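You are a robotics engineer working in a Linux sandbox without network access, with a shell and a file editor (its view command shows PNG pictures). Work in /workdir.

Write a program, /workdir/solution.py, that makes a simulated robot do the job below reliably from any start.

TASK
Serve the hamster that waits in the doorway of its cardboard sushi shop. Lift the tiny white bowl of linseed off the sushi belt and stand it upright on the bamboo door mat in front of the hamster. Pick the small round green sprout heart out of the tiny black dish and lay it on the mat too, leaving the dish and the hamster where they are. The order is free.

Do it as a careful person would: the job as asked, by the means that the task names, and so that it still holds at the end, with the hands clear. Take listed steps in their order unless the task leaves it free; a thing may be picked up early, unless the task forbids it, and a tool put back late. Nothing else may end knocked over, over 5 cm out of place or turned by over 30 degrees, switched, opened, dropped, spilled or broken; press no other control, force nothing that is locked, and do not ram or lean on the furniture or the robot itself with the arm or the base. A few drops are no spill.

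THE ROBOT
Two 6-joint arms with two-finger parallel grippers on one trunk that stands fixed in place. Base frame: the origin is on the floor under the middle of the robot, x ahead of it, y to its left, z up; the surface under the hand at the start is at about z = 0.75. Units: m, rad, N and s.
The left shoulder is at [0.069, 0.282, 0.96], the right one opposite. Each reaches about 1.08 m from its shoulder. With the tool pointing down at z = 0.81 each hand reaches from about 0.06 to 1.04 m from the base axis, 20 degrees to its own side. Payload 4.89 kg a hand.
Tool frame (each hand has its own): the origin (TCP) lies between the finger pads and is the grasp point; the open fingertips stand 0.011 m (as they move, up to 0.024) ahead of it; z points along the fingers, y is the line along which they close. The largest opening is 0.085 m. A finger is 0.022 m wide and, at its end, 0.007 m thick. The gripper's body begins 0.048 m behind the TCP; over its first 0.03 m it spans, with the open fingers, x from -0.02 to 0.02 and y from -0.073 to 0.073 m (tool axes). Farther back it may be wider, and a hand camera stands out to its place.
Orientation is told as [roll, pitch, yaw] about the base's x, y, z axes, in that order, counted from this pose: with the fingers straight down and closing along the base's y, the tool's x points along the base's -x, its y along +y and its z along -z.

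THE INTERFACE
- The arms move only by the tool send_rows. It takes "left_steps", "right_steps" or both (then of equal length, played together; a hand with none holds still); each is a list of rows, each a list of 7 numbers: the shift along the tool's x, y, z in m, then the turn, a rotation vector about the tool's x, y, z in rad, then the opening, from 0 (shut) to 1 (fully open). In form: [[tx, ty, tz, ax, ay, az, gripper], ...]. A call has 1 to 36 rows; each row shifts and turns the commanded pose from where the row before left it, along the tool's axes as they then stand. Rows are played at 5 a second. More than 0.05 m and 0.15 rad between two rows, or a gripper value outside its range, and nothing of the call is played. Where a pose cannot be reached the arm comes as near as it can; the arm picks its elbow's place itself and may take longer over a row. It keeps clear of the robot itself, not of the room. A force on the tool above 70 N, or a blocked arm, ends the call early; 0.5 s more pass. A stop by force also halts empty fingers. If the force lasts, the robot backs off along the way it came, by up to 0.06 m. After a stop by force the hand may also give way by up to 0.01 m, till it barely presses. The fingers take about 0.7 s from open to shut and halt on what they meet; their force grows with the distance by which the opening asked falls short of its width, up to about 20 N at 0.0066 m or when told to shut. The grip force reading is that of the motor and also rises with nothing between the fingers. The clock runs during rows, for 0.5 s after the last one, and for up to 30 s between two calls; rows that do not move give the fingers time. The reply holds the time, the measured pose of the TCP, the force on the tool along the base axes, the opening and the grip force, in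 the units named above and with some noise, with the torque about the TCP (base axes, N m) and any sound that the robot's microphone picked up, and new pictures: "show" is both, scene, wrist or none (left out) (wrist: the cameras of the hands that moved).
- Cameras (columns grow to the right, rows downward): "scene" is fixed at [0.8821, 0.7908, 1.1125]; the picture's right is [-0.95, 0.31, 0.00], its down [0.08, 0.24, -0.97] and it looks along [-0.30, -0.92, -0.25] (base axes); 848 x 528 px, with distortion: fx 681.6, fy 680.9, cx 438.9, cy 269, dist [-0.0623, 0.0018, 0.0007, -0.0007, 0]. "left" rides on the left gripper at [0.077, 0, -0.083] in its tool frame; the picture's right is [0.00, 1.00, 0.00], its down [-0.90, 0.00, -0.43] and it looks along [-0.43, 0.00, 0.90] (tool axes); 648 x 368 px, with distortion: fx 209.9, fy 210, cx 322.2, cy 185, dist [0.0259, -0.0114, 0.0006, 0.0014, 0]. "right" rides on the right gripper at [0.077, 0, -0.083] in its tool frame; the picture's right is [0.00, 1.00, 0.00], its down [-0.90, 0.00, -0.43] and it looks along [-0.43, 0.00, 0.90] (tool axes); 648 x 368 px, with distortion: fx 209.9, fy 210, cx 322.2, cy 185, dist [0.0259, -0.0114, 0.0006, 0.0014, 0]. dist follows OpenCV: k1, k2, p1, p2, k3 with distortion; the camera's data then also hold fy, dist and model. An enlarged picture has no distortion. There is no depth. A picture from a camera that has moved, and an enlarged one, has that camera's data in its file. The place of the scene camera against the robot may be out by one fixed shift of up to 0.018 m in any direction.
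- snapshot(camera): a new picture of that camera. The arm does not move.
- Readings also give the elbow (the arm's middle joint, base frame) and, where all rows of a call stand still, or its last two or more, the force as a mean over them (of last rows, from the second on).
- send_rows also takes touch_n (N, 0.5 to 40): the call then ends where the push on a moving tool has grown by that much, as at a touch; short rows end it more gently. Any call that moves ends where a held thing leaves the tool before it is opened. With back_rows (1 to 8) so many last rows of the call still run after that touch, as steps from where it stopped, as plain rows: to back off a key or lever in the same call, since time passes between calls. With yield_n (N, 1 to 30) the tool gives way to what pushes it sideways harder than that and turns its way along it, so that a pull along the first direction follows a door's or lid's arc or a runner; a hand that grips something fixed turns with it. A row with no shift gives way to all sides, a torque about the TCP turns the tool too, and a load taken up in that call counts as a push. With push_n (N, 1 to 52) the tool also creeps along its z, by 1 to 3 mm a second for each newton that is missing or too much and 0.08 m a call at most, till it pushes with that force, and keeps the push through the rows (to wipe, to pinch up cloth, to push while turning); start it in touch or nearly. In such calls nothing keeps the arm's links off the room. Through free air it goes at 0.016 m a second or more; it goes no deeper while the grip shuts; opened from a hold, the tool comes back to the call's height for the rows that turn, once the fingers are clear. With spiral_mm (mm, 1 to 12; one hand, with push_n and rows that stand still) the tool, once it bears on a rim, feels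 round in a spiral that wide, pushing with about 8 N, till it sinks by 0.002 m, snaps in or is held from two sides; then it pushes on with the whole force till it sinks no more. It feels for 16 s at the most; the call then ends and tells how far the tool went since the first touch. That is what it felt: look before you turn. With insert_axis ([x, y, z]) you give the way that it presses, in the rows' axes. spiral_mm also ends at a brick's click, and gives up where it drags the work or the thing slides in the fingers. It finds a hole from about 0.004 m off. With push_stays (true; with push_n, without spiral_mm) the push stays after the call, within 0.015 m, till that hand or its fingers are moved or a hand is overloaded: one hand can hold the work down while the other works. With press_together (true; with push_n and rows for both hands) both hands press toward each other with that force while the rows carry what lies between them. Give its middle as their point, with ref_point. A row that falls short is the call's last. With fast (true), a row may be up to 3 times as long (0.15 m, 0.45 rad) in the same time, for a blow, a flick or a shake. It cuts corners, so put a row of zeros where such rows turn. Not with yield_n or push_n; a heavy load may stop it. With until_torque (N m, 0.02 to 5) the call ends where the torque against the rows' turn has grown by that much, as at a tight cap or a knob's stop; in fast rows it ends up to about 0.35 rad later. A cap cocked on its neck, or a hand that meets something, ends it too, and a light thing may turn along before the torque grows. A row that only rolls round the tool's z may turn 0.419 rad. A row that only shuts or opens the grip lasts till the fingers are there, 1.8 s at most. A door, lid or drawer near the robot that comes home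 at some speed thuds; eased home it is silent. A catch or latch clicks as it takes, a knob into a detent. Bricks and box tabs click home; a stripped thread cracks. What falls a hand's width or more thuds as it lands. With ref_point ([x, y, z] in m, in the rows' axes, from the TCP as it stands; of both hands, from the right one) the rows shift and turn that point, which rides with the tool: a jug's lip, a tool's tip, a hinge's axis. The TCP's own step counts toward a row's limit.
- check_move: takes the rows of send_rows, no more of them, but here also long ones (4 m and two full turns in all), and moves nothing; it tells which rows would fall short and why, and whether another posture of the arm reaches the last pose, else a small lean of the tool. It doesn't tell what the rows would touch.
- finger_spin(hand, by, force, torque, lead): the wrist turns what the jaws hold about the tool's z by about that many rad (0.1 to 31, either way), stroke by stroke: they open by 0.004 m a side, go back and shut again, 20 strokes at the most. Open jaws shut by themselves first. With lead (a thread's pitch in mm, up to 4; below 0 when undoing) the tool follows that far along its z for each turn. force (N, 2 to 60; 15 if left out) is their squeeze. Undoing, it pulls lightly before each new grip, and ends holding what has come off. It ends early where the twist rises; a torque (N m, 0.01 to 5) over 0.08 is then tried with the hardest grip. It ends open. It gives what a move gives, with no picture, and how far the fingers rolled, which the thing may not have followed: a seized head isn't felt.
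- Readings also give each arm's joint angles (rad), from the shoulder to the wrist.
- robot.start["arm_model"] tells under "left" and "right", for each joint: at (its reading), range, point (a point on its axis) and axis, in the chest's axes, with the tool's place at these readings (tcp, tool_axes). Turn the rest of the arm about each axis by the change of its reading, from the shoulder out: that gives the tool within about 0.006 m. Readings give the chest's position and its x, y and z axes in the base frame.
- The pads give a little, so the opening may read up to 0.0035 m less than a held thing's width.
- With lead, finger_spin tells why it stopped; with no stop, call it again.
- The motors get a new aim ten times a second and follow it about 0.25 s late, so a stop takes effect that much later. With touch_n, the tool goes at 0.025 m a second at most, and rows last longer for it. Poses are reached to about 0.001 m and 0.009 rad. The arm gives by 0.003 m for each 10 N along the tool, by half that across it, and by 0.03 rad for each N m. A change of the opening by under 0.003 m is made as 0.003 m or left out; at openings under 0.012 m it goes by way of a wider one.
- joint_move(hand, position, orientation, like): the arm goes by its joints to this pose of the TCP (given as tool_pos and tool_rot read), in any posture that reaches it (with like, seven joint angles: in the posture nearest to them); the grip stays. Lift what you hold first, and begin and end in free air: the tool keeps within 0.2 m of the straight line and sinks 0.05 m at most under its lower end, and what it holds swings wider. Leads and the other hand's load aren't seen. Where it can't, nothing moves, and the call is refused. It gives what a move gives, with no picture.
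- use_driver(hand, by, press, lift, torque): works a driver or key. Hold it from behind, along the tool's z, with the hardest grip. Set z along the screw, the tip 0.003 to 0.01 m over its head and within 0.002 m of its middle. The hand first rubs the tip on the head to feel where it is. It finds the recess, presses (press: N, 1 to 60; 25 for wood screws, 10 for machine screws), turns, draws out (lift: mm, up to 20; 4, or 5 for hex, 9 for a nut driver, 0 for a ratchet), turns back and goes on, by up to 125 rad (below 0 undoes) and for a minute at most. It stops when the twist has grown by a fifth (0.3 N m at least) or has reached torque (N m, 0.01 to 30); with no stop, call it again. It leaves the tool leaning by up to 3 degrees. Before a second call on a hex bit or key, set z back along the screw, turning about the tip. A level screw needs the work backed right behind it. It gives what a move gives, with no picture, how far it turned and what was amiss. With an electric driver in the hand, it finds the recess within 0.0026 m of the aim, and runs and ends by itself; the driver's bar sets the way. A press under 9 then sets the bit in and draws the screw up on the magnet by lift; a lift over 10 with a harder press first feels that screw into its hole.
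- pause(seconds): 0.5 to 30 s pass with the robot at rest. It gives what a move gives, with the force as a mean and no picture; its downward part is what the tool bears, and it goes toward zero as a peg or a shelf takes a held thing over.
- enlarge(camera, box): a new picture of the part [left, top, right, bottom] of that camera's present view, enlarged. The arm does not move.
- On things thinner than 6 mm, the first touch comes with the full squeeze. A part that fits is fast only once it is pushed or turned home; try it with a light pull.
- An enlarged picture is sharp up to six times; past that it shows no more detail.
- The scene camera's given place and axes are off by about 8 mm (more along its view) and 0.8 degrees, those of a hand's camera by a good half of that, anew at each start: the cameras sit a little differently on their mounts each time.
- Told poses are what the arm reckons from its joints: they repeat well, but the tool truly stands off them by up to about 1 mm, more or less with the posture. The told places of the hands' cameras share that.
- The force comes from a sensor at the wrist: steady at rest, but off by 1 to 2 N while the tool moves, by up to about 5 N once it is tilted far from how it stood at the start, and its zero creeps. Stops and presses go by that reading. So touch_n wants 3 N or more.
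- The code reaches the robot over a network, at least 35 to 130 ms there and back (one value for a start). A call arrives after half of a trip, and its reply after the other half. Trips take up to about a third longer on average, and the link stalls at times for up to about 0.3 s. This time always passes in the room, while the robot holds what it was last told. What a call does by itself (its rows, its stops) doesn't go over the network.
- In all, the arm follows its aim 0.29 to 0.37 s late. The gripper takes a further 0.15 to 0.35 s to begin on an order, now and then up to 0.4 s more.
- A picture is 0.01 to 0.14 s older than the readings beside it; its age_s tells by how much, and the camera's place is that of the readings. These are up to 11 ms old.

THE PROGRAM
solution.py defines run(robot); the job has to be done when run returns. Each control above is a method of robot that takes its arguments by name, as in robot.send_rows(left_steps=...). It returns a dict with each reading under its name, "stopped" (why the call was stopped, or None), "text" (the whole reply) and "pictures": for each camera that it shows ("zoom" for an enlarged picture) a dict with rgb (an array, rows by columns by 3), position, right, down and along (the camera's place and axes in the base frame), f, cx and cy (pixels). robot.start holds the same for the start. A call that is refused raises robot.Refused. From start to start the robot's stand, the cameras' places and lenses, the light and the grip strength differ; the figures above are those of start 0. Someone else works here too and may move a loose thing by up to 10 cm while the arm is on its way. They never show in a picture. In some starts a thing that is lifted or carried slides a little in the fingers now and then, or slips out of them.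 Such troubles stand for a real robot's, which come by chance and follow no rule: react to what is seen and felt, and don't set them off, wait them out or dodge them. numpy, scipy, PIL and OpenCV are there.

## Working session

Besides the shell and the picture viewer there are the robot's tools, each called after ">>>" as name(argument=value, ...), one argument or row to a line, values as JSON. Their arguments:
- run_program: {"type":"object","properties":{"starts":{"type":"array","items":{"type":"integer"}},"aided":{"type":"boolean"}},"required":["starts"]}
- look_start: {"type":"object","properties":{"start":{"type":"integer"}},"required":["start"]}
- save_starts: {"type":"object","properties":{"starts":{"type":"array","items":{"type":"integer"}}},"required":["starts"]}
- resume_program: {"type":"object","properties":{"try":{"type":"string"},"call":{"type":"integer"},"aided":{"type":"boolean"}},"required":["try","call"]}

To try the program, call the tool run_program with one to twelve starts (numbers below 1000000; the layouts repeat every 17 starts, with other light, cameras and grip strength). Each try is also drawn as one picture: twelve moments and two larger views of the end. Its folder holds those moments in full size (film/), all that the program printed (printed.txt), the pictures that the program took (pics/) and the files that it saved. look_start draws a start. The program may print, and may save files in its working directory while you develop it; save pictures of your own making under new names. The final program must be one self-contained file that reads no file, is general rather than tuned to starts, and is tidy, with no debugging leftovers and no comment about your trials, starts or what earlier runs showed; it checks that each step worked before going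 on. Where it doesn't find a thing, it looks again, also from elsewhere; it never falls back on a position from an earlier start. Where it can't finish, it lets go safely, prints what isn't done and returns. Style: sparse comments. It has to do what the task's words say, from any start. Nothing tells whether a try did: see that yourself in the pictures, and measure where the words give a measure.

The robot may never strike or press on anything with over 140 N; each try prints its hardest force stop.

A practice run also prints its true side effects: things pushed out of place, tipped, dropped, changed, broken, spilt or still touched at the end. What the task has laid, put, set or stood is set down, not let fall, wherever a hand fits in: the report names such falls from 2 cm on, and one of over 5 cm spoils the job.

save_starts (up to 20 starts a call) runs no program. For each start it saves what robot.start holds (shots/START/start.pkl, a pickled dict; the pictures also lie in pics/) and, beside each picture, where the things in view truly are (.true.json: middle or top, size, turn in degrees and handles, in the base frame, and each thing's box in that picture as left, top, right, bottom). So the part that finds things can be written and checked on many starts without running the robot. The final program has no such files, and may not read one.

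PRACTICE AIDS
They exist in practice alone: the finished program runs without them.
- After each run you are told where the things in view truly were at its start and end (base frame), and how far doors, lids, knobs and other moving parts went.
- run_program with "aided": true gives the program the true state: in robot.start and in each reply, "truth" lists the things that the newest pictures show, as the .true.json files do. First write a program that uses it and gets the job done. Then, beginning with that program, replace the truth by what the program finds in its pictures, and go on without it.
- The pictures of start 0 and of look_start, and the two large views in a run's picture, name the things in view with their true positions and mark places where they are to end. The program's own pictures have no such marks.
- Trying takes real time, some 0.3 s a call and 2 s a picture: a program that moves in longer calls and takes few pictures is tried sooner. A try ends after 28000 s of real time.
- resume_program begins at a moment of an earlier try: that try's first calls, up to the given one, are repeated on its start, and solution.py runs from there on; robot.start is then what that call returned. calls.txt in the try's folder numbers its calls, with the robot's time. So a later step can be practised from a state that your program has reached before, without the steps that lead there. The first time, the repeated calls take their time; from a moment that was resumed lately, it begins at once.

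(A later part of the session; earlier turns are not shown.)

```bash
cd /workdir && sed -n 1,420p main.py
```

```text
"""Serve the hamster: set the bowl of linseed and the sprout heart on the door mat.

The left hand does the job. It finds the sushi belt, calibrates its own camera on it,
and from then on measures every thing from two pictures taken side by side.
"""
import itertools

import cv2
import numpy as np
from scipy.optimize import least_squares, minimize
from scipy.spatial.transform import Rotation

UP = np.array([0.0, 0.0, 1.0])
TABLE = 0.75

# The hand. TIP is how far the ends of the nearly shut fingers stand ahead of the TCP.
FULL_OPENING = 0.085
TIP = 0.0245
PAD = 0.011
CAMERA = np.array([0.077, 0.0, -0.083 - TIP])
CAMERA_AXES = np.array([[0.0, 1.0, 0.0], [-0.903, 0.0, -0.43], [-0.43, 0.0, 0.903]]).T
TOUCH = 4.0

# The shop, measured from the middle of the belt's top; x points to the facade.
BELT_STRAIGHT, BELT_INNER, BELT_OUTER, COUNTER_RADIUS = 0.085, 0.034, 0.070, 0.085
COUNTER, FLOOR, MAT_TOP = -0.005, -0.050, -0.048
MAT_HALF = np.array([0.028, 0.052])
CARDBOARD = np.array([1.15, 1.0, 0.68])
FURNITURE = np.array([
    # x, y, half x, half y, rounding, top
    (0.0, 0.0, 2.0, 2.0, 0.0, FLOOR),
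    (0.0, 0.0, 0.0, BELT_STRAIGHT, COUNTER_RADIUS, COUNTER),
    (0.0, 0.0, 0.0, BELT_STRAIGHT, BELT_OUTER, 0.0),
    (0.001, -0.002, 0.002, 0.086, 0.005, 0.080),     # sign
    (-0.008, 0.0, 0.0, 0.055, 0.013, 0.034),         # ornaments
    (0.112, -0.053, 0.0, 0.0, 0.018, -0.015),        # stool
    (-0.108, 0.020, 0.012, 0.048, 0.012, -0.020),    # crate, saucer, spare stool
    (-0.139, 0.300, 0.051, 0.078, 0.0, -0.030),      # tray
    (0.0, -0.449, 0.21, 0.2, 0.0, 0.126),            # side walls
    (0.0, 0.590, 0.21, 0.2, 0.0, 0.126),
    (-0.180, -0.225, 0.0, 0.0, 0.03, 0.135),         # lanterns
    (-0.180, 0.380, 0.0, 0.0, 0.03, 0.135),
    (0.411, 0.0, 0.2, 0.6, 0.0, 0.130),              # facade and its two poles
    (0.214, -0.080, 0.0, 0.0, 0.012, 0.130),
    (0.214, 0.168, 0.0, 0.0, 0.012, 0.130),
])
BELT_SPOTS = ((0.02, 0.0), (0.05, -0.1), (0.05, 0.1), (-0.03, -0.08), (-0.03, 0.08))
FLOOR_SPOTS = ((0.17, -0.15), (0.15, -0.05), (0.15, 0.12), (0.03, -0.2), (0.08, 0.25), (-0.12, -0.1), (-0.1, 0.15))


class Trouble(Exception):
    """A step that cannot be carried out."""


def unit(v):
    return v / np.linalg.norm(v, axis=-1, keepdims=True)


def ramp(value, low, high):
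    return np.clip((value - low) / (high - low), 0.0, 1.0)


def blur(image, sigma):
    return cv2.GaussianBlur(image, (0, 0), sigma)


def attitude(roll, pitch, yaw):
    return Rotation.from_euler("xyz", [roll, pitch, yaw]).as_matrix() @ np.diag([-1.0, 1.0, -1.0])


def circle(count):
    angles = np.arange(count) * 2 * np.pi / count
    return np.c_[np.cos(angles), np.sin(angles)]


def offsets(half, step):
    """Plane coordinates of a raster that is centred on zero."""
    counts = np.round(np.broadcast_to(half, 2) / step)
    return np.stack(np.meshgrid(*(np.arange(-n, n + 1) * step for n in counts), indexing="ij"), -1)


class Frame:
    """A level frame: a place and a turn about the vertical."""

    def __init__(self, origin, yaw=0.0):
        self.origin, self.yaw = np.array(origin, float), yaw
        self.axes = Rotation.from_rotvec(yaw * UP).as_matrix()

    def at(self, x, y, z=0.0):
        return self.origin + self.axes @ [x, y, z]

    def local(self, points):
        return (points - self.origin) @ self.axes

    def raster(self, half, step):
        return self.origin + offsets(half, step) @ self.axes[:, :2].T


# ---------------------------------------------------------------- seeing

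class View:
    """An enlarged picture; mount is the camera's small turn and shift from where it is told to be."""

    def __init__(self, picture, mount=(0.0,) * 6, balance=1.0):
        self.picture = picture
        self.rgb = (picture["rgb"] * np.asarray(balance, float)).astype(np.float32)
        self.f, self.middle = picture["f"], np.array([picture["cx"], picture["cy"]])
        told = Rotation.from_matrix(np.array([picture[k] for k in ("right", "down", "along")]).T)
        self.axes = (told * Rotation.from_rotvec(mount[:3])).as_matrix()
        self.position = np.array(picture["position"]) + told.as_matrix() @ mount[3:]

    def sample(self, points):
        """Colours seen at a 2-d array of points; black outside the picture."""
        seen = (points - self.position) @ self.axes
        pixels = self.middle + self.f * seen[..., :2] / np.maximum(seen[..., 2:], 1e-3)
        return cv2.remap(self.rgb, pixels.astype(np.float32), None, cv2.INTER_LINEAR)


def light(rgb):
    return np.log(rgb.mean(-1) + 10)


def tints(rgb):
    red, green, blue = np.moveaxis(np.log(rgb + 4), -1, 0)
    return np.array([green - red, blue - green])


def paleness(rgb):
    return ramp(tints(rgb)[1], -0.30, -0.20) * ramp(rgb[..., 1], 35, 60)


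def sprout_green(rgb):
    green, blue = tints(rgb)
    return ramp(green, -0.09, 0.02) * ramp(green, 0.55, 0.4) * ramp(blue, -0.12, -0.25) * ramp(rgb[..., 1], 15, 45)


def best_match(feature, template, frames, half, step):
    """Correlate a template with the feature map (0 to 1) of each frame; gives the best score and its frame."""
    best = -1.0, None
    edge = np.array(template.shape) // 2
    even = np.full(template.shape, 1 / template.size, np.float32)
    template = ((template - template.mean()) / template.std() * even).astype(np.float32)
    for frame in frames:
        points = frame.raster(half, step)
        image = feature(points).astype(np.float32)
        product, mean, square = (cv2.matchTemplate(a, b, cv2.TM_CCORR)
                                 for a, b in ((image, template), (image, even), (image ** 2, even)))
        scores = product / np.sqrt(square - mean ** 2 + 0.1 ** 2)
        peak = np.unravel_index(scores.argmax(), scores.shape)
        if scores[peak] > best[0]:
            best = float(scores[peak]), Frame(points[tuple(peak + edge)], frame.yaw)
    return best


def belt_radius(xy):
    return np.hypot(xy[..., 0], np.maximum(np.abs(xy[..., 1]) - BELT_STRAIGHT, 0))


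def find_belt(views, frames, half, step):
    """The oval of white slats, or None."""
    def whiteness(points):
        maps = []
        for view in views:
            rgb = view.sample(points)
            lit, blue = rgb[..., 1] > 50, tints(rgb).sum(0)
            usual = np.percentile(blue[lit], 35) if lit.any() else 0.0
            maps.append(ramp(blue - usual, 0.15, 0.4) * lit)
        return np.mean(maps, 0)

    radius = belt_radius(offsets((0.095, 0.18), step))
    template = ramp(radius, BELT_INNER - step, BELT_INNER + step) * ramp(radius, BELT_OUTER + step, BELT_OUTER - step)
    score, frame = best_match(whiteness, template, frames, half, step)
    return frame if score > 0.5 else None


def calibrate(views, belt):
    """The mount at which the rays to matched features meet, and the belt's height; or None."""
    sift = cv2.SIFT_create(1500, contrastThreshold=0.02)
    features = []
    for view in views:
        keys, descriptors = sift.detectAndCompute(cv2.cvtColor(view.picture["rgb"], cv2.COLOR_RGB2GRAY), None)
        if len(keys) < 20:
            return None
        # SIFT reports its points a quarter of a pixel too far right and down.
        pixels = np.array([key.pt for key in keys]) - 0.25
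        features.append((unit(np.c_[(pixels - view.middle) / view.f, np.ones(len(keys))]), descriptors))
    matches = [(i, j, features[i][0][best.queryIdx], features[j][0][best.trainIdx])
               for i, j in itertools.combinations(range(len(views)), 2)
               for best, second in cv2.BFMatcher().knnMatch(features[i][1], features[j][1], k=2)
               if best.distance < 0.75 * second.distance]
    if len(matches) < 150:
        return None
    first, second, rays_first, rays_second = map(np.array, zip(*matches))
    axes, places = np.array([v.axes for v in views]), np.array([v.position for v in views])

    def meet(mount):
        turned, shifted = axes @ Rotation.from_rotvec(mount[:3]).as_matrix(), places + axes @ mount[3:]
        u = np.einsum("nij,nj->ni", turned[first], rays_first)
        v = np.einsum("nij,nj->ni", turned[second], rays_second)
        normal, base = np.cross(u, v), shifted[second] - shifted[first]
        sine = np.linalg.norm(normal, axis=1) + 1e-9
        along = np.sum(np.cross(base, v) * normal, 1) / sine ** 2
        return np.sum(base * normal, 1) / sine, belt.local(shifted[first] + along[:, None] * u), sine

    mount = np.zeros(6)
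    for gate in (0.015, 0.003, 0.001):
        gap, points, sine = meet(mount)
        good = (np.abs(gap) < gate) & (np.abs(points[:, 2]) < 0.13) & (sine > 0.1)
        mount = least_squares(lambda m: np.r_[meet(m)[0][good] * 5 / gate, m[:3] / 0.02, m[3:] / 0.01],
                              mount, loss="soft_l1", x_scale=0.01).x
    gap, points, sine = meet(mount)
    heights = points[(np.abs(gap) < 0.0006) & (sine > 0.2) & (np.abs(belt_radius(points) - 0.052) < 0.02), 2]
    if len(heights) < 60:
        return None
    commonest = heights[(np.abs(heights - heights[:, None]) < 0.001).sum(1).argmax()]
    return mount, belt.origin[2] + np.median(heights[np.abs(heights - commonest) < 0.002])


def colour_balance(views, belt):
    """Channel gains that give the counter's cardboard its plain colour."""
    points = belt.raster((0.09, 0.18), 0.002)
    rim = np.abs(belt_radius(belt.local(points)) - 0.078) < 0.004
    colours = np.concatenate([view.sample(points)[rim] for view in views])
    colours = colours[(colours.min(1) > 20) & (colours.max(1) < 250)]
    return CARDBOARD / np.median(colours / colours[:, 1:2], 0)


def find_mat(views, around):
    """The rectangle of fine slats on the floor, or None."""
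    step = 0.0005

    def slats(points):
        maps = []
        for view in views:
            lines = cv2.GaussianBlur(light(view.sample(points)), (0, 0), sigmaX=3, sigmaY=0.6)
            ripple = lines - cv2.GaussianBlur(lines, (1, 0), sigmaX=0, sigmaY=2)
            maps.append(blur(ramp(np.abs(ripple), 0, 0.025), 2.5))
        return np.mean(maps, 0)

    template = blur((np.abs(offsets(MAT_HALF + 0.014, step)) < MAT_HALF).all(-1).astype(np.float32), 2.5)
    frames = [Frame(around.origin, around.yaw + turn) for turn in np.linspace(-0.45, 0.45, 7)]
    score, mat = best_match(slats, template, frames, (0.11, 0.15), step)
    frames = [Frame(mat.origin, mat.yaw + turn) for turn in np.linspace(-0.1, 0.1, 9)]
    score, mat = best_match(slats, template, frames, MAT_HALF + 0.025, step)
    return mat if score > 0.55 else None


def find_hamster(views, mat, bowl):
    """The middle of the grey head at the far side of the mat, or None."""
    points = Frame(mat.at(0.03, 0.0, 0.028), mat.yaw).raster((0.07, 0.09), 0.001)
    fur = np.mean([paleness(view.sample(points)) for view in views], 0)
    if bowl is not None:
        fur[np.linalg.norm((points - bowl)[..., :2], axis=-1) < 0.022] = 0
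    fur = blur(np.minimum(3 * blur(fur, 2), 1), 12)
    return points[np.unravel_index(fur.argmax(), fur.shape)] if fur.max() > 0.4 else None


class Thing:
    """Something to serve. Its centre is None until it has been seen."""

    STEP = 0.0005

    def __init__(self):
        self.centre, self.served, self.tries, self.misses = None, False, 0, 0

    def candidates(self, views, middle, half):
        """Likely centres at the height of middle."""
        points = Frame(middle + self.mark * UP).raster(half, self.STEP)
        response = np.min([cv2.dilate(self.response(view.sample(points)), np.ones((5, 5))) for view in views], 0)
        response = blur(response, 2)
        for _ in range(3):
            peak = np.unravel_index(response.argmax(), response.shape)
            if response[peak] < self.likely:
                return
            yield points[peak] - self.mark * UP
            response[np.linalg.norm(points - points[peak], axis=-1) < 0.01] = 0

    def fit(self, views, guess, freedom=3):
        """Move guess till the shape sits in all views (freedom 2 keeps its height); gives centre and quality."""
        def moved(shift):
            return guess + np.eye(3)[:, :freedom] @ shift

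        def mismatch(shift):
            return -sum(self.likeness(view, moved(shift)) for view in views)

        sight = unit(guess - np.mean([view.position for view in views], 0))
        starts = [(np.array([x, y, 0.0]) + z * sight)[:freedom] * 0.001 for x in range(-3, 4) for y in range(-3, 4)
                  for z in ((-6, -3, 0, 3, 6) if freedom == 3 else (0,))]
        simplex = min(starts, key=mismatch) + 0.0007 * np.vstack([np.zeros(freedom), np.eye(freedom)])
        shift = minimize(mismatch, simplex[0], method="Nelder-Mead",
                         options=dict(initial_simplex=simplex, xatol=3e-5, fatol=1e-3)).x
        return moved(shift), min(self.likeness(view, moved(shift)) for view in views)

    def stays(self, view):
        """Whether this picture shows it where it was measured."""
        centre, quality = self.fit([view], self.centre, freedom=2)
        return quality > 0.8 * self.sure and np.linalg.norm(centre - self.centre) < 0.004


class Bowl(Thing):
    """Known by its rim: a bright ring round a pale, shaded hollow."""

    name = "the bowl of linseed"
    radius, hollow, rest, mark = 0.0127, 0.0108, 0.007, 0.007
    likely, sure = 0.3, 0.55
    opening, squeeze, held, depth = 0.038, 0.018, (0.021, 0.029), 0.001
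    upright, seat = True, (-0.013, 0.021)

    def response(self, rgb):
        xy = offsets(0.013, self.STEP)
        radius = np.linalg.norm(xy, axis=-1) + 1e-9
        ring = np.exp(-((radius - self.hollow) / 0.0005) ** 2)
        slope = np.stack(np.gradient(blur(light(rgb), 0.8)), -1)
        slope /= np.linalg.norm(slope, axis=-1, keepdims=True) + 0.02
        rising = sum(cv2.filter2D(slope[..., k], -1, xy[..., k] / radius * ring / ring.sum()) for k in (0, 1))
        return rising * ramp(blur(paleness(rgb), 12), 0.3, 0.6)

    def likeness(self, view, centre):
        radii = np.add.outer([self.hollow, self.radius], [-0.0006, 0.0006]).reshape(4, 1, 1)
        values = light(view.sample(centre + self.mark * UP + radii * np.c_[circle(64), np.zeros(64)]))
        inner, outer = values[1] - values[0], np.abs(values[2] - values[3])
        return float(np.mean(0.75 * inner / (np.abs(inner) + 0.08) + 0.25 * outer / (outer + 0.08)))


class Sprout(Thing):
    """Known as a pale green ball; the leaves under it spoil a plain centroid, so its round edge is fitted."""

    name = "the sprout heart"
    radius, rest, mark = 0.0062, 0.006, 0.0
    likely, sure = 0.45, 0.62
    opening, squeeze, held, depth = 0.023, 0.006, (0.0085, 0.017), 0.0017
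    upright, seat = False, (-0.017, -0.020)

    def response(self, rgb):
        radius = np.linalg.norm(offsets(0.0125, self.STEP), axis=-1)
        ball, round_about = radius < self.radius, np.abs(radius - 0.0115) < 0.001
        return cv2.filter2D(sprout_green(rgb), -1, ball / ball.sum() - round_about / round_about.sum())

    def likeness(self, view, centre):
        sight = unit(centre - view.position)
        across = unit(np.cross(sight, view.axes[:, 1]))
        radii = (self.radius + np.array([-0.003, -0.0015, -0.0005, 0.0005])).reshape(4, 1, 1)
        rgb = view.sample(centre + radii * (circle(64) @ [across, np.cross(sight, across)]))
        green, values = sprout_green(rgb), light(rgb)
        edge = np.abs(values[2] - values[3]) + 0.5 * np.maximum(green[2] - green[3], 0)
        return float(np.mean(green[:2].max(0) * edge / (edge + 0.12)))


def dish_round(views, centre):
    """Whether a black dish shows round this point."""
    ring = centre - 0.0025 * UP + np.array([0.0095, 0.011])[:, None, None] * np.c_[circle(48), np.zeros(48)]
    return np.mean([view.sample(ring).max(-1) < 0.3 * np.median(view.rgb[..., 0]) for view in views]) > 0.5


# ---------------------------------------------------------------- keeping clear

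def hand_outline(opening):
    """Points on the hand and its camera, in tool axes from the fingertips."""
    def box(xs, ys, zs):
        spans = (np.linspace(a, b, int(np.ceil(abs(b - a) / 0.012)) + 1) for a, b in (xs, ys, zs))
        return list(itertools.product(*spans))

    points = box((0.062, 0.095), (-0.014, 0.014), (-0.1, -0.1)) + box((-0.056, -0.04), (-0.018, 0.018), (-0.1, -0.1))
    for back, half_x, thick in ((0.0, PAD, 0.007), (0.008, PAD, 0.013), (0.02, PAD, 0.016), (0.03, 0.018, 0.038)):
        for side in (-1, 1):
            points += box((-half_x, half_x), (side * opening / 2, side * (opening / 2 + thick)), (-back, -back))
    knuckles = max(0.065, opening / 2 + 0.038)
    points += box((-0.02, 0.02), (-knuckles, knuckles), (-0.07, -0.07))
    points += [(x, y, -0.1) for x in (-0.02, 0.02) for y in (-knuckles, knuckles)]
    for back, radius in ((0.09, 0.04), (0.13, 0.045), (0.17, 0.05), (0.21, 0.05)):
        points += [(x, y, -back) for x, y in radius * circle(16)]
    return np.array(points)


class Shop:
    """What stands in the way, as flat-topped blocks round the belt."""

    def __init__(self, frame):
        self.frame, self.loose = frame, {}

    def put(self, name, centre, top, radius, half=(0.0, 0.0)):
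        self.loose[name] = (*self.frame.local(centre)[:2], *half, radius, top - self.frame.origin[2])

    def height(self, points, margin=0.0, blocks=None):
        """The highest top within margin of each point."""
        local = self.frame.local(points)
        tops = np.full(local.shape[:-1], FLOOR)
        for x, y, half_x, half_y, rounding, top in [*FURNITURE, *self.loose.values()] if blocks is None else blocks:
            gap = np.hypot(np.maximum(np.abs(local[..., 0] - x) - half_x, 0),
                           np.maximum(np.abs(local[..., 1] - y) - half_y, 0))
            tops = np.where(gap <= rounding + margin, np.maximum(tops, top), tops)
        return tops + self.frame.origin[2]

    def lowest(self, tips, turns, opening, margin):
        """How low the fingertips can go at these places before some part of the hand meets something."""
        reach = hand_outline(opening) @ np.swapaxes(turns, -1, -2)
        return np.max(self.height(np.asarray(tips)[..., None, :] + reach, margin) - reach[..., 2], -1)

    def room(self, tip, turn, opening):
        """Roughly the free room beside the hand at this pose; 0 if it does not fit."""
        return next((margin for margin in (0.012, 0.008, 0.005, 0.003, 0.001)
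                     if self.lowest(tip, turn, opening, margin) < tip[2] + 0.001), 0.0)


# ---------------------------------------------------------------- moving

def turn_between(start, end, shares):
    swing = Rotation.from_matrix(start.T @ end).as_rotvec()
    return start @ Rotation.from_rotvec(np.outer(shares, swing)).as_matrix()


class Hand:
    """One hand, steered by the point between its fingertips."""

    def __init__(self, robot, side):
        self.robot, self.side = robot, side
        self.note(robot.start)
        self.opening = min(self.width, FULL_OPENING)

    def note(self, reply):
```

```bash
cd /workdir && sed -n 420,830p main.py
```

```text
    def note(self, reply):
        self.turn = attitude(*reply[self.side + "_tool_rot"])
        self.tip = np.array(reply[self.side + "_tool_pos"]) + TIP * self.turn[:, 2]
        self.width, self.stopped = reply[self.side + "_grip_width"], bool(reply.get("stopped"))

    def rows(self, tips, turns):
        turns = np.array([self.turn, *turns])
        places = np.array([self.tip, *tips]) - TIP * turns[:, :, 2]
        shifts = np.einsum("nji,nj->ni", turns[:-1], np.diff(places, axis=0))
        swings = Rotation.from_matrix(np.swapaxes(turns[:-1], 1, 2) @ turns[1:]).as_rotvec()
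        return np.c_[shifts, swings, np.full(len(shifts), self.opening / FULL_OPENING)].tolist()

    def reaches(self, tips, turns):
        picks = np.unique(np.linspace(0, len(tips) - 1, 12).round().astype(int))
        rows = self.rows(np.array(tips)[picks], np.array(turns)[picks])
        return "every row is in reach" in self.robot.check_move(**{self.side + "_steps": rows})["text"]

    def follow(self, tips, turns, **options):
        """Run through the poses; tells whether the hand got to the last one."""
        rows = self.rows(tips, turns)
        for first in range(0, len(rows), 36):
            self.note(self.robot.send_rows(**{self.side + "_steps": rows[first:first + 36]}, show="none", **options))
            if self.stopped:
                return False
        return np.linalg.norm(self.tip - tips[-1]) < 0.006

    def move(self, tip, turn=None, step=0.035, **options):
        turn = self.turn if turn is None else turn
        angle = Rotation.from_matrix(self.turn.T @ turn).magnitude()
        count = int(np.ceil(max(np.linalg.norm(tip - self.tip) / step, angle / 0.12, 1)))
        shares = np.arange(1, count + 1) / count
        return self.follow(self.tip + np.outer(shares, tip - self.tip), turn_between(self.turn, turn, shares), **options)

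    def grip(self, opening):
        self.opening = opening
        self.move(self.tip)

    def settle(self):
        self.note(self.robot.pause(seconds=0.5))

    def picture(self, target, zoom):
        """An enlarged picture with target as near its middle as can be."""
        self.settle()
        whole = self.robot.start["pictures"][self.side]
        size = np.array(whole["rgb"].shape[1::-1])
        seen = (self.turn.T @ (target - self.tip) - CAMERA) @ CAMERA_AXES
        pixel = np.array([whole["cx"], whole["cy"]]) + whole["f"] * seen[:2] / seen[2]
        corner = np.clip(pixel - size / zoom / 2, 0, size - size / zoom)
        box = np.r_[corner, corner + size / zoom].astype(int).tolist()
        return self.robot.enlarge(camera=self.side, box=box)["pictures"]["zoom"]


def route(shop, hand, tip, turn, via, margin, carrying):
    """Poses by way of via, high enough to clear everything, and what they cost. A load is kept low."""
    corners = np.array([hand.tip, *via, tip])
    along = np.r_[0, np.cumsum(np.linalg.norm(np.diff(corners[:, :2], axis=0), axis=1) + 1e-6)]
    angle = Rotation.from_matrix(hand.turn.T @ turn).magnitude()
    shares = np.linspace(0, 1, int(max(along[-1] / 0.008, angle / 0.08)) + 2)
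    tips = np.array([np.interp(shares * along[-1], along, corners[:, k]) for k in range(3)]).T
    turns = turn_between(hand.turn, turn, shares)
    needed = shop.lowest(tips, turns, max(hand.opening, hand.width), margin) + 0.018
    if carrying:
        needed = np.maximum(needed, shop.height(tips, 0.022) + 0.022)
    else:
        needed = np.maximum(needed, np.interp(shares, (0, 1), (hand.tip[2], tip[2])))
    apart = np.abs(shares - shares[:, None]) * along[-1]
    tips[:, 2] = np.max(needed - 0.7 * np.maximum(apart - 0.012, 0), 1)
    tips, turns = np.array([hand.tip, *tips, tip]), np.array([hand.turn, *turns, turn])
    lengths = np.linalg.norm(np.diff(tips, axis=0), axis=1)
    above = tips[1:, 2] - shop.height(tips[1:])
    return tips, turns, np.sum(lengths * (1 + 25 * carrying * above))


def travel(shop, hand, tip, turn, carrying=False):
    """Take the cheapest clear route that is in reach; tells whether the hand got there."""
    width = max(hand.opening, hand.width)
    margin = max(min(shop.room(hand.tip, hand.turn, width), shop.room(tip, turn, width)), 0.003)
    routes = [route(shop, hand, tip, turn, [], margin, carrying)]
    if routes[0][2] > 1.3 * np.linalg.norm(tip - hand.tip) + 0.03:
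        ring = np.c_[circle(8), np.zeros(8)] @ shop.frame.axes.T
        middle = (hand.tip + tip) / 2
        routes += [route(shop, hand, tip, turn, [via], margin, carrying)
                   for via in (*(middle + 0.07 * ring), *(middle + 0.16 * ring), *(hand.tip + 0.16 * ring))]
    for tips, turns, _ in sorted(routes, key=lambda r: r[2])[:6]:
        if hand.reaches(tips, turns):
            low = tips[1:, 2] < shop.frame.origin[2] + 0.13
            steps = np.where(low, 0.012 if carrying else 0.018, 0.035)
            angles = Rotation.from_matrix(np.swapaxes(turns[:-1], 1, 2) @ turns[1:]).magnitude()
            effort = np.maximum(np.linalg.norm(np.diff(tips, axis=0), axis=1) / steps, angles / 0.11)
            effort = np.r_[0, np.cumsum(effort + 1e-6)]
            marks = np.linspace(0, effort[-1], int(effort[-1]) + 2)[1:]
            shares = np.interp(marks, effort, np.r_[0, np.linspace(0, 1, len(tips) - 2), 1])
            return hand.follow(np.array([np.interp(marks, effort, tips[:, k]) for k in range(3)]).T,
                               turn_between(hand.turn, turn, shares))
    return False


# ---------------------------------------------------------------- the job

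class Job:
    def __init__(self, robot):
        self.robot, self.hand = robot, Hand(robot, "left")
        self.bowl, self.sprout = self.things = Bowl(), Sprout()
        self.mount, self.balance = np.zeros(6), 1.0
        self.shop = self.mat = self.hamster = self.holding = None

    def serve(self):
        self.park_right_hand()
        self.find_shop()
        self.check_mat()
        while True:
            thing = next((t for t in self.things if not t.served and t.tries < 6), None)
            if thing is None:
                return
            thing.tries += 1
            if not self.search(thing):
                thing.tries += 2
            elif not thing.served and self.pick(thing) and self.place(thing):
                self.check_mat()

    def park_right_hand(self):
        right = Hand(self.robot, "right")
        if not right.move(np.array([0.45, -0.3, TABLE + 0.31])):
            raise Trouble("the right hand could not be moved out of the way")

    # ---- looking

    def view(self, target, zoom):
        return View(self.hand.picture(target, zoom), self.mount, self.balance)

    def find_shop(self):
        """Find the belt from high up, then calibrate the camera on it."""
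        for x, y in ((0.70, 0.20), (0.76, 0.0), (0.76, 0.42), (0.56, 0.1), (0.56, 0.4)):
            self.hand.move(np.array([x, y, TABLE + 0.3]), attitude(0, 0, 0))
            middle = np.array([x + 0.03, y, TABLE + 0.055])
            frames = [Frame(middle + rise * UP, yaw) for rise in (-0.015, 0, 0.015) for yaw in np.linspace(-0.6, 0.6, 13)]
            belt = find_belt([self.view(middle, 1.4)], frames, (0.27, 0.38), 0.003)
            if belt is not None and self.survey_belt(belt):
                return
        raise Trouble("the sushi belt was not found")

    def survey_belt(self, belt):
        pictures = []
        for x, y, roll, pitch, yaw in ((0.0, 0.0, 0, 0.15, 0), (0.0, 0.0, 0, -0.25, 0.6), (0.0, 0.05, 0.3, 0.15, 0.9),
                                       (0.0, 0.05, -0.3, 0.15, 0), (0.0, 0.0, 0, -0.25, -0.6),
                                       (0.03, -0.03, 0, 0.15, -0.9), (0.05, -0.08, 0, 0.05, -0.3)):
            for lean in (0.0, 0.15, 0.3):
                target, turn = belt.at(x, y), attitude(roll, pitch - lean, belt.yaw + yaw)
                tip = target - 0.155 * turn[:, 2]
                if self.hand.reaches([tip], [turn]) and self.hand.move(tip, turn):
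                    pictures.append(self.hand.picture(target, 2))
                    break
        found = calibrate([View(p) for p in pictures], belt) if len(pictures) >= 5 else None
        if found is None:
            return False
        mount, height = found
        views = [View(p, mount) for p in pictures]
        frames = [Frame([*belt.origin[:2], height], belt.yaw + turn) for turn in np.linspace(-0.12, 0.12, 25)]
        belt = find_belt(views, frames, (0.13, 0.215), 0.001)
        if belt is None:
            return False
        self.mount, self.balance, self.shop = mount, colour_balance(views, belt), Shop(belt)
        return True

    def stereo(self, target, zoom, backs=(0.15,), turns=None):
        """Two views of target from side by side, with the fingertips one of backs short of it; or None."""
        if turns is None:
            turns = [attitude(0, pitch, self.shop.frame.yaw) for pitch in (0.05, -0.1, -0.25, -0.4, -0.55)]
        for turn, back, shifts in itertools.product(turns, backs, ((-0.04, 0.04), (0.0, 0.08), (-0.08, 0.0))):
            tips = sorted((target - back * turn[:, 2] + shift * turn[:, 1] for shift in shifts),
                          key=lambda tip: np.linalg.norm(tip - self.hand.tip))
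            if any(self.shop.lowest(tip, turn, self.hand.opening, 0.012) > tip[2] - 0.018 for tip in tips):
                continue
            if not self.hand.reaches(tips, [turn, turn]):
                continue
            views = []
            while len(views) < 2 and travel(self.shop, self.hand, tips[len(views)], turn, self.holding is not None):
                views.append(self.view(target, zoom))
            if len(views) == 2:
                return views
            if self.hand.stopped:
                return None
        return None

    def sight(self, thing, views, middle, half):
        """Look for the thing resting within half of middle, and note where it is."""
        belt, found = self.shop.frame, []
        for level in (-0.002, FLOOR + 0.001):
            for guess in thing.candidates(views, np.r_[middle[:2], belt.origin[2] + level + thing.rest], half):
                centre, quality = thing.fit(views, guess)
                in_dish = thing is self.sprout and dish_round(views, centre)
                resting = self.ground(centre) + thing.rest + 0.002 * in_dish
                if quality > thing.sure and abs(centre[2] - resting) < 0.005:
                    found.append((quality + in_dish, np.r_[centre[:2], resting], in_dish))
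        if not found:
            return False
        _, thing.centre, in_dish = max(found, key=lambda f: f[0])
        self.shop.put(thing.name, thing.centre, thing.centre[2] + thing.rest, thing.radius)
        if in_dish:
            self.shop.put("dish", thing.centre, thing.centre[2] - 0.0025, 0.014)
        thing.served = self.on_mat(thing.centre)
        return True

    def ground(self, point):
        """The height of the floor, mat, counter or belt at this point."""
        if self.mat is not None and (np.abs(self.mat.local(point)[:2]) < MAT_HALF).all():
            return self.mat.origin[2]
        radius = belt_radius(self.shop.frame.local(point))
        if radius < BELT_INNER - 0.004:
            return self.shop.frame.origin[2] + COUNTER
        return float(self.shop.height(point, 0.002, FURNITURE))

    def on_mat(self, point):
        """Whether the point lies over the part of the mat that is in front of the hamster."""
        x, y, z = self.mat.local(point)
        return bool(-0.022 < x < -0.004 and abs(y) < 0.041 and z < 0.012)

    def search(self, thing):
        """Look where it was last seen, then all over the shop."""
        belt = self.shop.frame
        spots = [belt.at(x, y) for x, y in BELT_SPOTS] + [belt.at(x, y, FLOOR) for x, y in FLOOR_SPOTS]
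        if thing.centre is not None:
            spots = [thing.centre] + sorted(spots, key=lambda spot: np.linalg.norm(spot - thing.centre))
        self.shop.loose.pop(thing.name, None)
        for spot in spots:
            views = self.stereo(spot, 2, (0.15, 0.19))
            if views and self.sight(thing, views, spot, (0.14, 0.21)):
                return True
        return False

    def check_mat(self):
        """Find the mat and the hamster, and see what is on the mat."""
        belt = self.shop.frame
        spots = [belt.at(x, y, MAT_TOP) for x, y in FLOOR_SPOTS]
        for spot in ([] if self.mat is None else [self.mat.origin]) + spots:
            views = self.stereo(spot, 3, (0.17, 0.2))
            mat = views and find_mat(views, Frame(spot, belt.yaw))
            if mat:
                break
        else:
            raise Trouble("the door mat was not found")
        if self.mat is None or np.linalg.norm(mat.origin - self.mat.origin) > 0.005 or abs(mat.yaw - self.mat.yaw) > 0.1:
            self.mat = mat
        for thing in self.things:
            if thing.served:
                thing.served = False
                self.sight(thing, views, mat.origin, (0.08, 0.12))
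        hamster = find_hamster(views, self.mat, self.bowl.centre)
        if hamster is not None:
            self.hamster = hamster
            self.shop.put("hamster", hamster + 0.026 * belt.axes[:, 0], belt.origin[2] + FLOOR + 0.046, 0.024, (0.02, 0.0))

    # ---- handling

    def best_pose(self, poses, opening):
        """Of (cost, tip, turn), the cheapest that has room and is in reach, as (tip, turn); or None."""
        rated = []
        for cost, tip, turn in poses:
            room = self.shop.room(tip, turn, opening)
            if room:
                rated.append((cost + 60 * max(0.008 - room, 0), tip, turn))
        for _, tip, turn in sorted(rated, key=lambda r: r[0])[:25]:
            if self.hand.reaches([tip + 0.03 * UP, tip], [turn, turn]):
                return tip, turn
        return None

    def seat_pose(self, thing, pitches, offset):
        """A pose that has the thing, held at offset from the fingertips, on the mat near the hamster's nose."""
        nose = 0.0 if self.hamster is None else self.mat.local(self.hamster)[1]
        wish = np.clip(nose, -0.011, 0.011) + thing.seat[1]
        poses = []
        for pitch, yaw, y in itertools.product(pitches, (-0.25, 0.0, -0.5, -0.8, 0.3),
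                                               wish + 0.004 * np.arange(-17, 18)):
            if abs(y) < 0.036:
                turn = attitude(0, pitch, self.shop.frame.yaw + yaw)
                tip = self.mat.at(thing.seat[0], y, thing.rest) - turn @ offset
                tip[2] = max(tip[2], self.mat.origin[2] + PAD * abs(turn[2, 0]))
                poses.append((abs(pitch) + 0.3 * abs(yaw + 0.25) + 20 * abs(y - wish), tip, turn))
        return self.best_pose(poses, thing.opening)

    def grasp_tip(self, thing, turn):
        """Where the fingertips take the thing, with their lower corners off the ground."""
        tip = thing.centre + (thing.depth + 0.0007 * min(thing.misses, 3)) * turn[:, 2]
        lean = -turn[2, 0]
        short = self.ground(thing.centre) + 0.0015 - (tip[2] - PAD * lean)
        return tip - turn[:, 0] * short / lean if short > 0 and lean > 0.2 else tip

    def grasp_pose(self, thing):
        """The bowl must be taken at a lean with which it can also be set down."""
        leans = (-0.33, -0.42, -0.5, -0.58)
        for pitches in [[p] for p in leans] if thing.upright else [(-0.05, -0.15, -0.25, *leans)]:
            if thing.upright and not self.seat_pose(thing, pitches, np.zeros(3)):
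                continue
            poses = []
            for pitch, yaw in itertools.product(pitches, np.linspace(-1.75, 1.75, 15)):
                turn = attitude(0, pitch, self.shop.frame.yaw + yaw)
                poses.append((2 * abs(pitch) + 0.25 * abs(yaw + 0.1), self.grasp_tip(thing, turn), turn))
            pose = self.best_pose(poses, thing.opening)
            if pose:
                return pose
        return None

    def holds(self, thing):
        return thing.held[0] < self.hand.width < thing.held[1]

    def pick(self, thing):
        hand = self.hand
        for _ in range(3):
            self.shop.loose.pop(thing.name, None)
            planned, pose = thing.centre, self.grasp_pose(thing)
            if pose is None:
                return False
            turn = pose[1]
            self.shop.put(thing.name, planned, planned[2] + thing.rest, thing.radius)
            hand.opening = thing.opening
            views = self.stereo(planned, 3.5, (0.07, 0.1, 0.13, 0.17), [turn])
            if views and not self.sight(thing, views, planned, 0.06):
                return False
            if np.linalg.norm(thing.centre - planned) < 0.005:
                break
        else:
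            return False
        tip = self.grasp_tip(thing, turn)
        if not travel(self.shop, hand, tip + 0.032 * UP, turn) or not thing.stays(self.view(thing.centre, 5)):
            return False
        if hand.move(tip + 0.007 * UP, turn, step=0.005, touch_n=TOUCH) and hand.move(tip, step=0.002, touch_n=TOUCH):
            if hand.tip[2] > tip[2] + 0.0008:
                hand.move(tip, touch_n=TOUCH)
        if hand.tip[2] < tip[2] + 0.003:
            hand.grip(thing.squeeze)
            hand.settle()
            thing.offset = hand.turn.T @ (thing.centre - hand.tip)
            if self.holds(thing):
                self.holding = thing
                self.shop.loose.pop(thing.name, None)
                hand.move(hand.tip + 0.016 * UP, step=0.004)
                if self.holds(thing):
                    return True
            thing.misses += 1
        self.release(thing)
        return False

    def place(self, thing):
        hand = self.hand
        other = self.sprout if thing is self.bowl else self.bowl
        pitches = [np.arcsin(hand.turn[2, 0])] if thing.upright else (-0.33, -0.42, -0.5, -0.58)
        for _ in range(3):
            pose = self.seat_pose(thing, pitches, thing.offset)
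            if pose is None:
                break
            tip, turn = pose
            if travel(self.shop, hand, tip + 0.022 * UP, turn, carrying=True) and self.holds(thing):
                if not other.served or other.stays(self.view(other.centre, 4)):
                    self.lower(tip)
                    if hand.tip[2] < tip[2] + 0.009:
                        thing.centre, thing.served = hand.tip + turn @ thing.offset, True
                        self.release(thing)
                        return True
            if self.holds(thing):
                self.check_mat()
            if not self.holds(thing):
                break
        self.let_go()
        return False

    def lower(self, tip):
        """Go down to tip and a little farther, till what is held touches."""
        if self.hand.move(tip + 0.006 * UP, step=0.004, touch_n=TOUCH):
            self.hand.move(tip - 0.0015 * UP, step=0.0012, touch_n=TOUCH)

    def release(self, thing):
        """Open the fingers and draw them up, clear of the thing."""
        self.holding = None
        self.hand.grip(thing.opening)
        self.hand.move(self.hand.tip + 0.025 * UP, step=0.006)
        self.shop.put(thing.name, thing.centre, thing.centre[2] + thing.rest, thing.radius)

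    def let_go(self):
        """Set down whatever is still held on what lies under the hand."""
        thing, hand = self.holding, self.hand
        if thing is not None:
            below = hand.tip + hand.turn @ thing.offset
            thing.centre = np.r_[below[:2], self.ground(below) + thing.rest]
            if self.holds(thing):
                self.lower(thing.centre - hand.turn @ thing.offset)
            self.release(thing)

    def withdraw(self):
        self.let_go()
        if self.shop is not None and self.hand.tip[2] < self.shop.frame.origin[2] + 0.08:
            travel(self.shop, self.hand, self.shop.frame.at(0.0, 0.0, 0.2), attitude(0, -0.1, self.shop.frame.yaw))


def run(robot):
    job = Job(robot)
    for step in (job.serve, job.withdraw):
        try:
            step()
        except (Trouble, robot.Refused) as trouble:
            print(f"Stopped: {trouble}")
    for thing in job.things:
        print(f"Done: {thing.name} is on the mat." if thing.served else f"Not done: {thing.name} is not on the mat.")
```

```bash
cd /workdir && cat dev.py; echo ------; cat cfg.py; echo ------; cat scen.py; echo -----; cat lg.sh; cat dl.py; cat build.sh
```

```text
# ---------------------------------------------------------------- dev hook
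import pickle as _pk, time as _tm, traceback as _tb
_LOG = open('log.txt', 'w'); _K = {}; _PICS = []; _T = [0.0]
np.set_printoptions(precision=1, suppress=True, linewidth=200)
def _log(*a):
    _LOG.write(f'{_T[0]:6.1f} ' + ' '.join(map(str, a)) + '\n'); _LOG.flush()
_NAMES = ('mini bowl', 'sprout heart', 'black mini dish', 'bamboo door mat', 'hamster figure')
def _note(rep):
    if 'time_s' in rep: _T[0] = rep['time_s']
    for t in rep.get('truth', []):
        if t['name'] in _NAMES and 'centre' in t:
            c = np.array(t['centre'])
            if t['name'] in _K and np.linalg.norm(_K[t['name']] - c) > 0.0025 and not (_J and _J[0].holding is not None and _TN[type(_J[0].holding).__name__] == t['name']):
                _log('   TRUTH', t['name'], c * 1e3, 'moved', (c - _K[t['name']]) * 1e3, 'tilt', t.get('tilt'))
            _K[t['name']] = c; _K[t['name'] + '_t'] = t
_TN = {'Bowl': 'mini bowl', 'Sprout': 'sprout heart'}; _J = []
class _Spy:
    def __init__(s, r): s.r = r; s.start = r.start; s.Refused = r.Refused; _note(r.start)
    def __getattr__(s, n):
        def call(**k):
            rep = getattr(s.r, n)(**k); _note(rep)
            if n == 'enlarge': _PICS.append((_T[0], rep['pictures']['zoom'], dict(_K)))
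            if n == 'check_move' and 'every row is in reach' not in rep['text']: _log('   short')
            if n == 'send_rows':
                snd = [v for kk, v in rep.items() if ('sound' in kk or 'hear' in kk) and v]
                h = _J[0].holding if _J else None
                if rep['stopped'] or snd or 'touch_n' in k or h is not None:
                    _log('   rows', len(k.get('left_steps', [])), 'touch' if 'touch_n' in k else '', np.array(rep['left_tool_pos']) * 1e3, 'F', rep['left_wrist_force'], 'w', rep['left_grip_width'], rep['left_gripper_force'], (rep['stopped'] or '')[:110], snd or '')
            return rep
        return call
def _wrap(owner, name, show):
    f = getattr(owner, name) if not isinstance(owner, dict) else owner[name]
    def g(*a, **k):
        t = _tm.process_time(); r = f(*a, **k); x = show(r, *a, **k)
        if x is not None: _log(name, x, f'cpu{_tm.process_time() - t:.1f}')
        return r
    if isinstance(owner, dict): owner[name] = g
    else: setattr(owner, name, g)
def _err(th):
    n = _TN[type(th).__name__]
    return f'{th.centre * 1e3} err {(th.centre - _K[n]) * 1e3 if n in _K else ""}' if th.centre is not None else ''
def _pose(r): return None if r is None else (r[0] * 1e3, np.round(Rotation.from_matrix(r[1] @ np.diag([-1, 1, -1])).as_euler('xyz'), 2).tolist())
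_G = globals()
_wrap(_G, 'best_match', lambda r, *a: f'{r[0]:.2f} {r[1].origin * 1e3} {r[1].yaw:.3f}')
_wrap(_G, 'calibrate', lambda r, v, b: f'{len(v)} {None if r is None else (r[0] * 1e3, round(r[1] * 1e3, 1))}')
_wrap(_G, 'find_hamster', lambda r, *a: f'{None if r is None else r * 1e3}')
_wrap(_G, 'travel', lambda r, s, h, t, R, carrying=False: f'{r} {_pose((t, R))}' if (not r or carrying) else None)
def _fit(r, th, v, g, freedom=3):
    n = _TN[type(th).__name__]
    return f'   {n} {freedom} q{r[1]:.2f} {r[0] * 1e3} err {(r[0] - _K[n]) * 1e3 if n in _K else ""}' if r[1] > 0.7 * th.sure or freedom == 2 else None
_wrap(Thing, 'fit', _fit)
_wrap(Job, 'sight', lambda r, j, th, *a: f'{th.name} {r} {_err(th)} served {th.served} dish {"dish" in j.shop.loose}')
_wrap(Job, 'grasp_pose', lambda r, j, th: f'{_pose(r)}')
_wrap(Job, 'seat_pose', lambda r, j, th, *a: f'{_pose(r)}')
_wrap(Job, 'pick', lambda r, j, th: f'{th.name} {r} offset {getattr(th, "offset", np.zeros(3)) * 1e3}')
_wrap(Job, 'place', lambda r, j, th: f'{th.name} {r} {_err(th)}')
_init = Job.__init__
def _i(s, r): _init(s, r); _J.append(s)
Job.__init__ = _i
_run = run
def run(robot):
    try: _run(_Spy(robot))
    except Exception: _log(_tb.format_exc()); print('CRASH')
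    j = _J[0]
    _pk.dump(dict(pics=_PICS, mount=j.mount, balance=j.balance, belt=j.shop and (j.shop.frame.origin, j.shop.frame.yaw), mat=j.mat and (j.mat.origin, j.mat.yaw)), open('pics.pkl', 'wb'))
    _log('END', [(t.served, t.tries) for t in j.things], {n: (_K[n] * 1e3, _K[n + '_t'].get('tilt')) for n in _NAMES if n in _K})
------
SCEN = {0: dict(put=('Sprout', .195, -.197)), 2: dict(put=('Sprout', .195, -.197)), 1: dict(slip=('Bowl', 0.0)), 3: dict(slip=('Bowl', 0.6)), 4: dict(slip=('Sprout', 0.0)), 5: dict(slip=('Sprout', 0.45)), 6: dict(put=('Bowl', -.052, .1)), 7: dict(put=('Bowl', .052, .05))}
------


# ---------------------------------------------------------------- dev scenarios (staged by the robot itself)
_POSES = [[0.5026, 0.3155], [0.5264, 0.3964], [0.3533, 0.6661], [0.6994, 0.3198], [0.5908, 0.4488], [0.4888, 0.3422], [0.591, 0.3701], [0.5897, 0.4512], [0.3572, 0.6659], [0.5106, 0.3258], [0.6054, 0.4682], [0.5546, 0.4027], [0.6492, 0.4401], [0.5658, 0.3594], [0.5402, 0.3487], [0.6083, 0.4516], [0.5144, 0.3243]]
_S = {}
_serve = Job.serve
def _sv(j):
    k = int(np.argmin(np.linalg.norm(np.array(_POSES) - j.robot.start['left_tool_pos'][:2], axis=1)))
    _S.update(SCEN.get(k, {})); _log('SCEN', k, _S); _serve(j)
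Job.serve = _sv
_follow = Hand.follow
def _fl(h, tips, turns, **o):
    j = _J[0]; th = j.holding
    if th is not None and _S.get('slip', (0,))[0] == type(th).__name__ and not o and len(tips) > 6:
        n = max(1, int(len(tips) * _S.pop('slip')[1]))
        _follow(h, tips[:n], turns[:n]); w = h.opening
        _log('STAGED SLIP at', h.tip * 1e3); h.opening = h.width + 0.004; _follow(h, [h.tip], [h.turn]); h.opening = w; _follow(h, [h.tip], [h.turn]); h.settle(); h.stopped = True
        return False
    return _follow(h, tips, turns, **o)
Hand.follow = _fl
_place = Job.place
def _pl(j, th):
    if _S.get('put', (0,))[0] == type(th).__name__:
        _, x, y = _S.pop('put'); c = j.shop.frame.at(x, y); c[2] = j.ground(c) + th.rest
        pit = [np.arcsin(j.hand.turn[2, 0])] if th.upright else (-0.05, -0.33, -0.42, -0.5, -0.58)
        poses = []
        for p in pit:
            for yaw in np.linspace(-1.75, 1.75, 15):
                R = attitude(0, p, yaw); tip = c - R @ th.offset; tip[2] = max(tip[2], c[2] - th.rest + PAD * abs(R[2, 0]))
                poses.append((abs(p) + .2 * abs(yaw), tip, R))
        pose = j.best_pose(poses, th.opening); _log('STAGED PUT', _pose(pose))
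        if pose and travel(j.shop, j.hand, pose[0] + 0.022 * UP, pose[1], carrying=True):
            old = th.centre; j.lower(pose[0]); th.centre = c; j.release(th)
            if x > .13: th.centre, th.served = j.mat.at(*th.seat, th.rest), True
            else: th.centre = old
            return True
    return _place(j, th)
Job.place = _pl
-----
grep -v "short\|best_match\|hamster \[\| rows .* touch.* w [0-9.]* [0-9.]*  $\|calibrate\| fit \|travel True\|rows [0-9]*  .* [0-9.]*  $" runs/$1/log.txt | sed 's/ cpu.*//; s/array//g; s/the bowl of linseed/B/; s/the sprout heart/S/; s/ dish [TF].*//; s/, .bamboo door.*//; s/  */ /g' | cut -c1-${2:-150}
import pickle,glob
from main import *
from PIL import Image
np.set_printoptions(precision=1,suppress=True,linewidth=200)
def load(run):
    d=pickle.load(open(f'runs/{run}/pics.pkl','rb'))
    return d,[(t,View(p,d['mount'],d['balance']),K) for t,p,K in d['pics']]
def facing(view,c,half,step):
    s=unit(c-view.position); a=unit(np.cross(s,view.axes[:,0])); return view.sample(c+offsets(half,step)@np.array([a,np.cross(a,s)]))
def inview(v,c,m=30):
    s=(c-v.position)@v.axes; p=v.middle+v.f*s[:2]/s[2]; return m<p[0]<648-m and m<p[1]<372-m
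def save(rows,name='view/a.png'):
    w=max(sum(i.shape[1] for i in r) for r in rows)
    Image.fromarray(np.clip(np.vstack([np.pad(np.hstack(r),((0,0),(0,w-sum(i.shape[1] for i in r)),(0,0))) for r in rows]),0,255).astype(np.uint8)).save(name)
cat main.py dev.py > solution.py; [ -n "$1" ] && cat cfg.py scen.py >> solution.py; python -c "import solution"; rm -f log.txt
```

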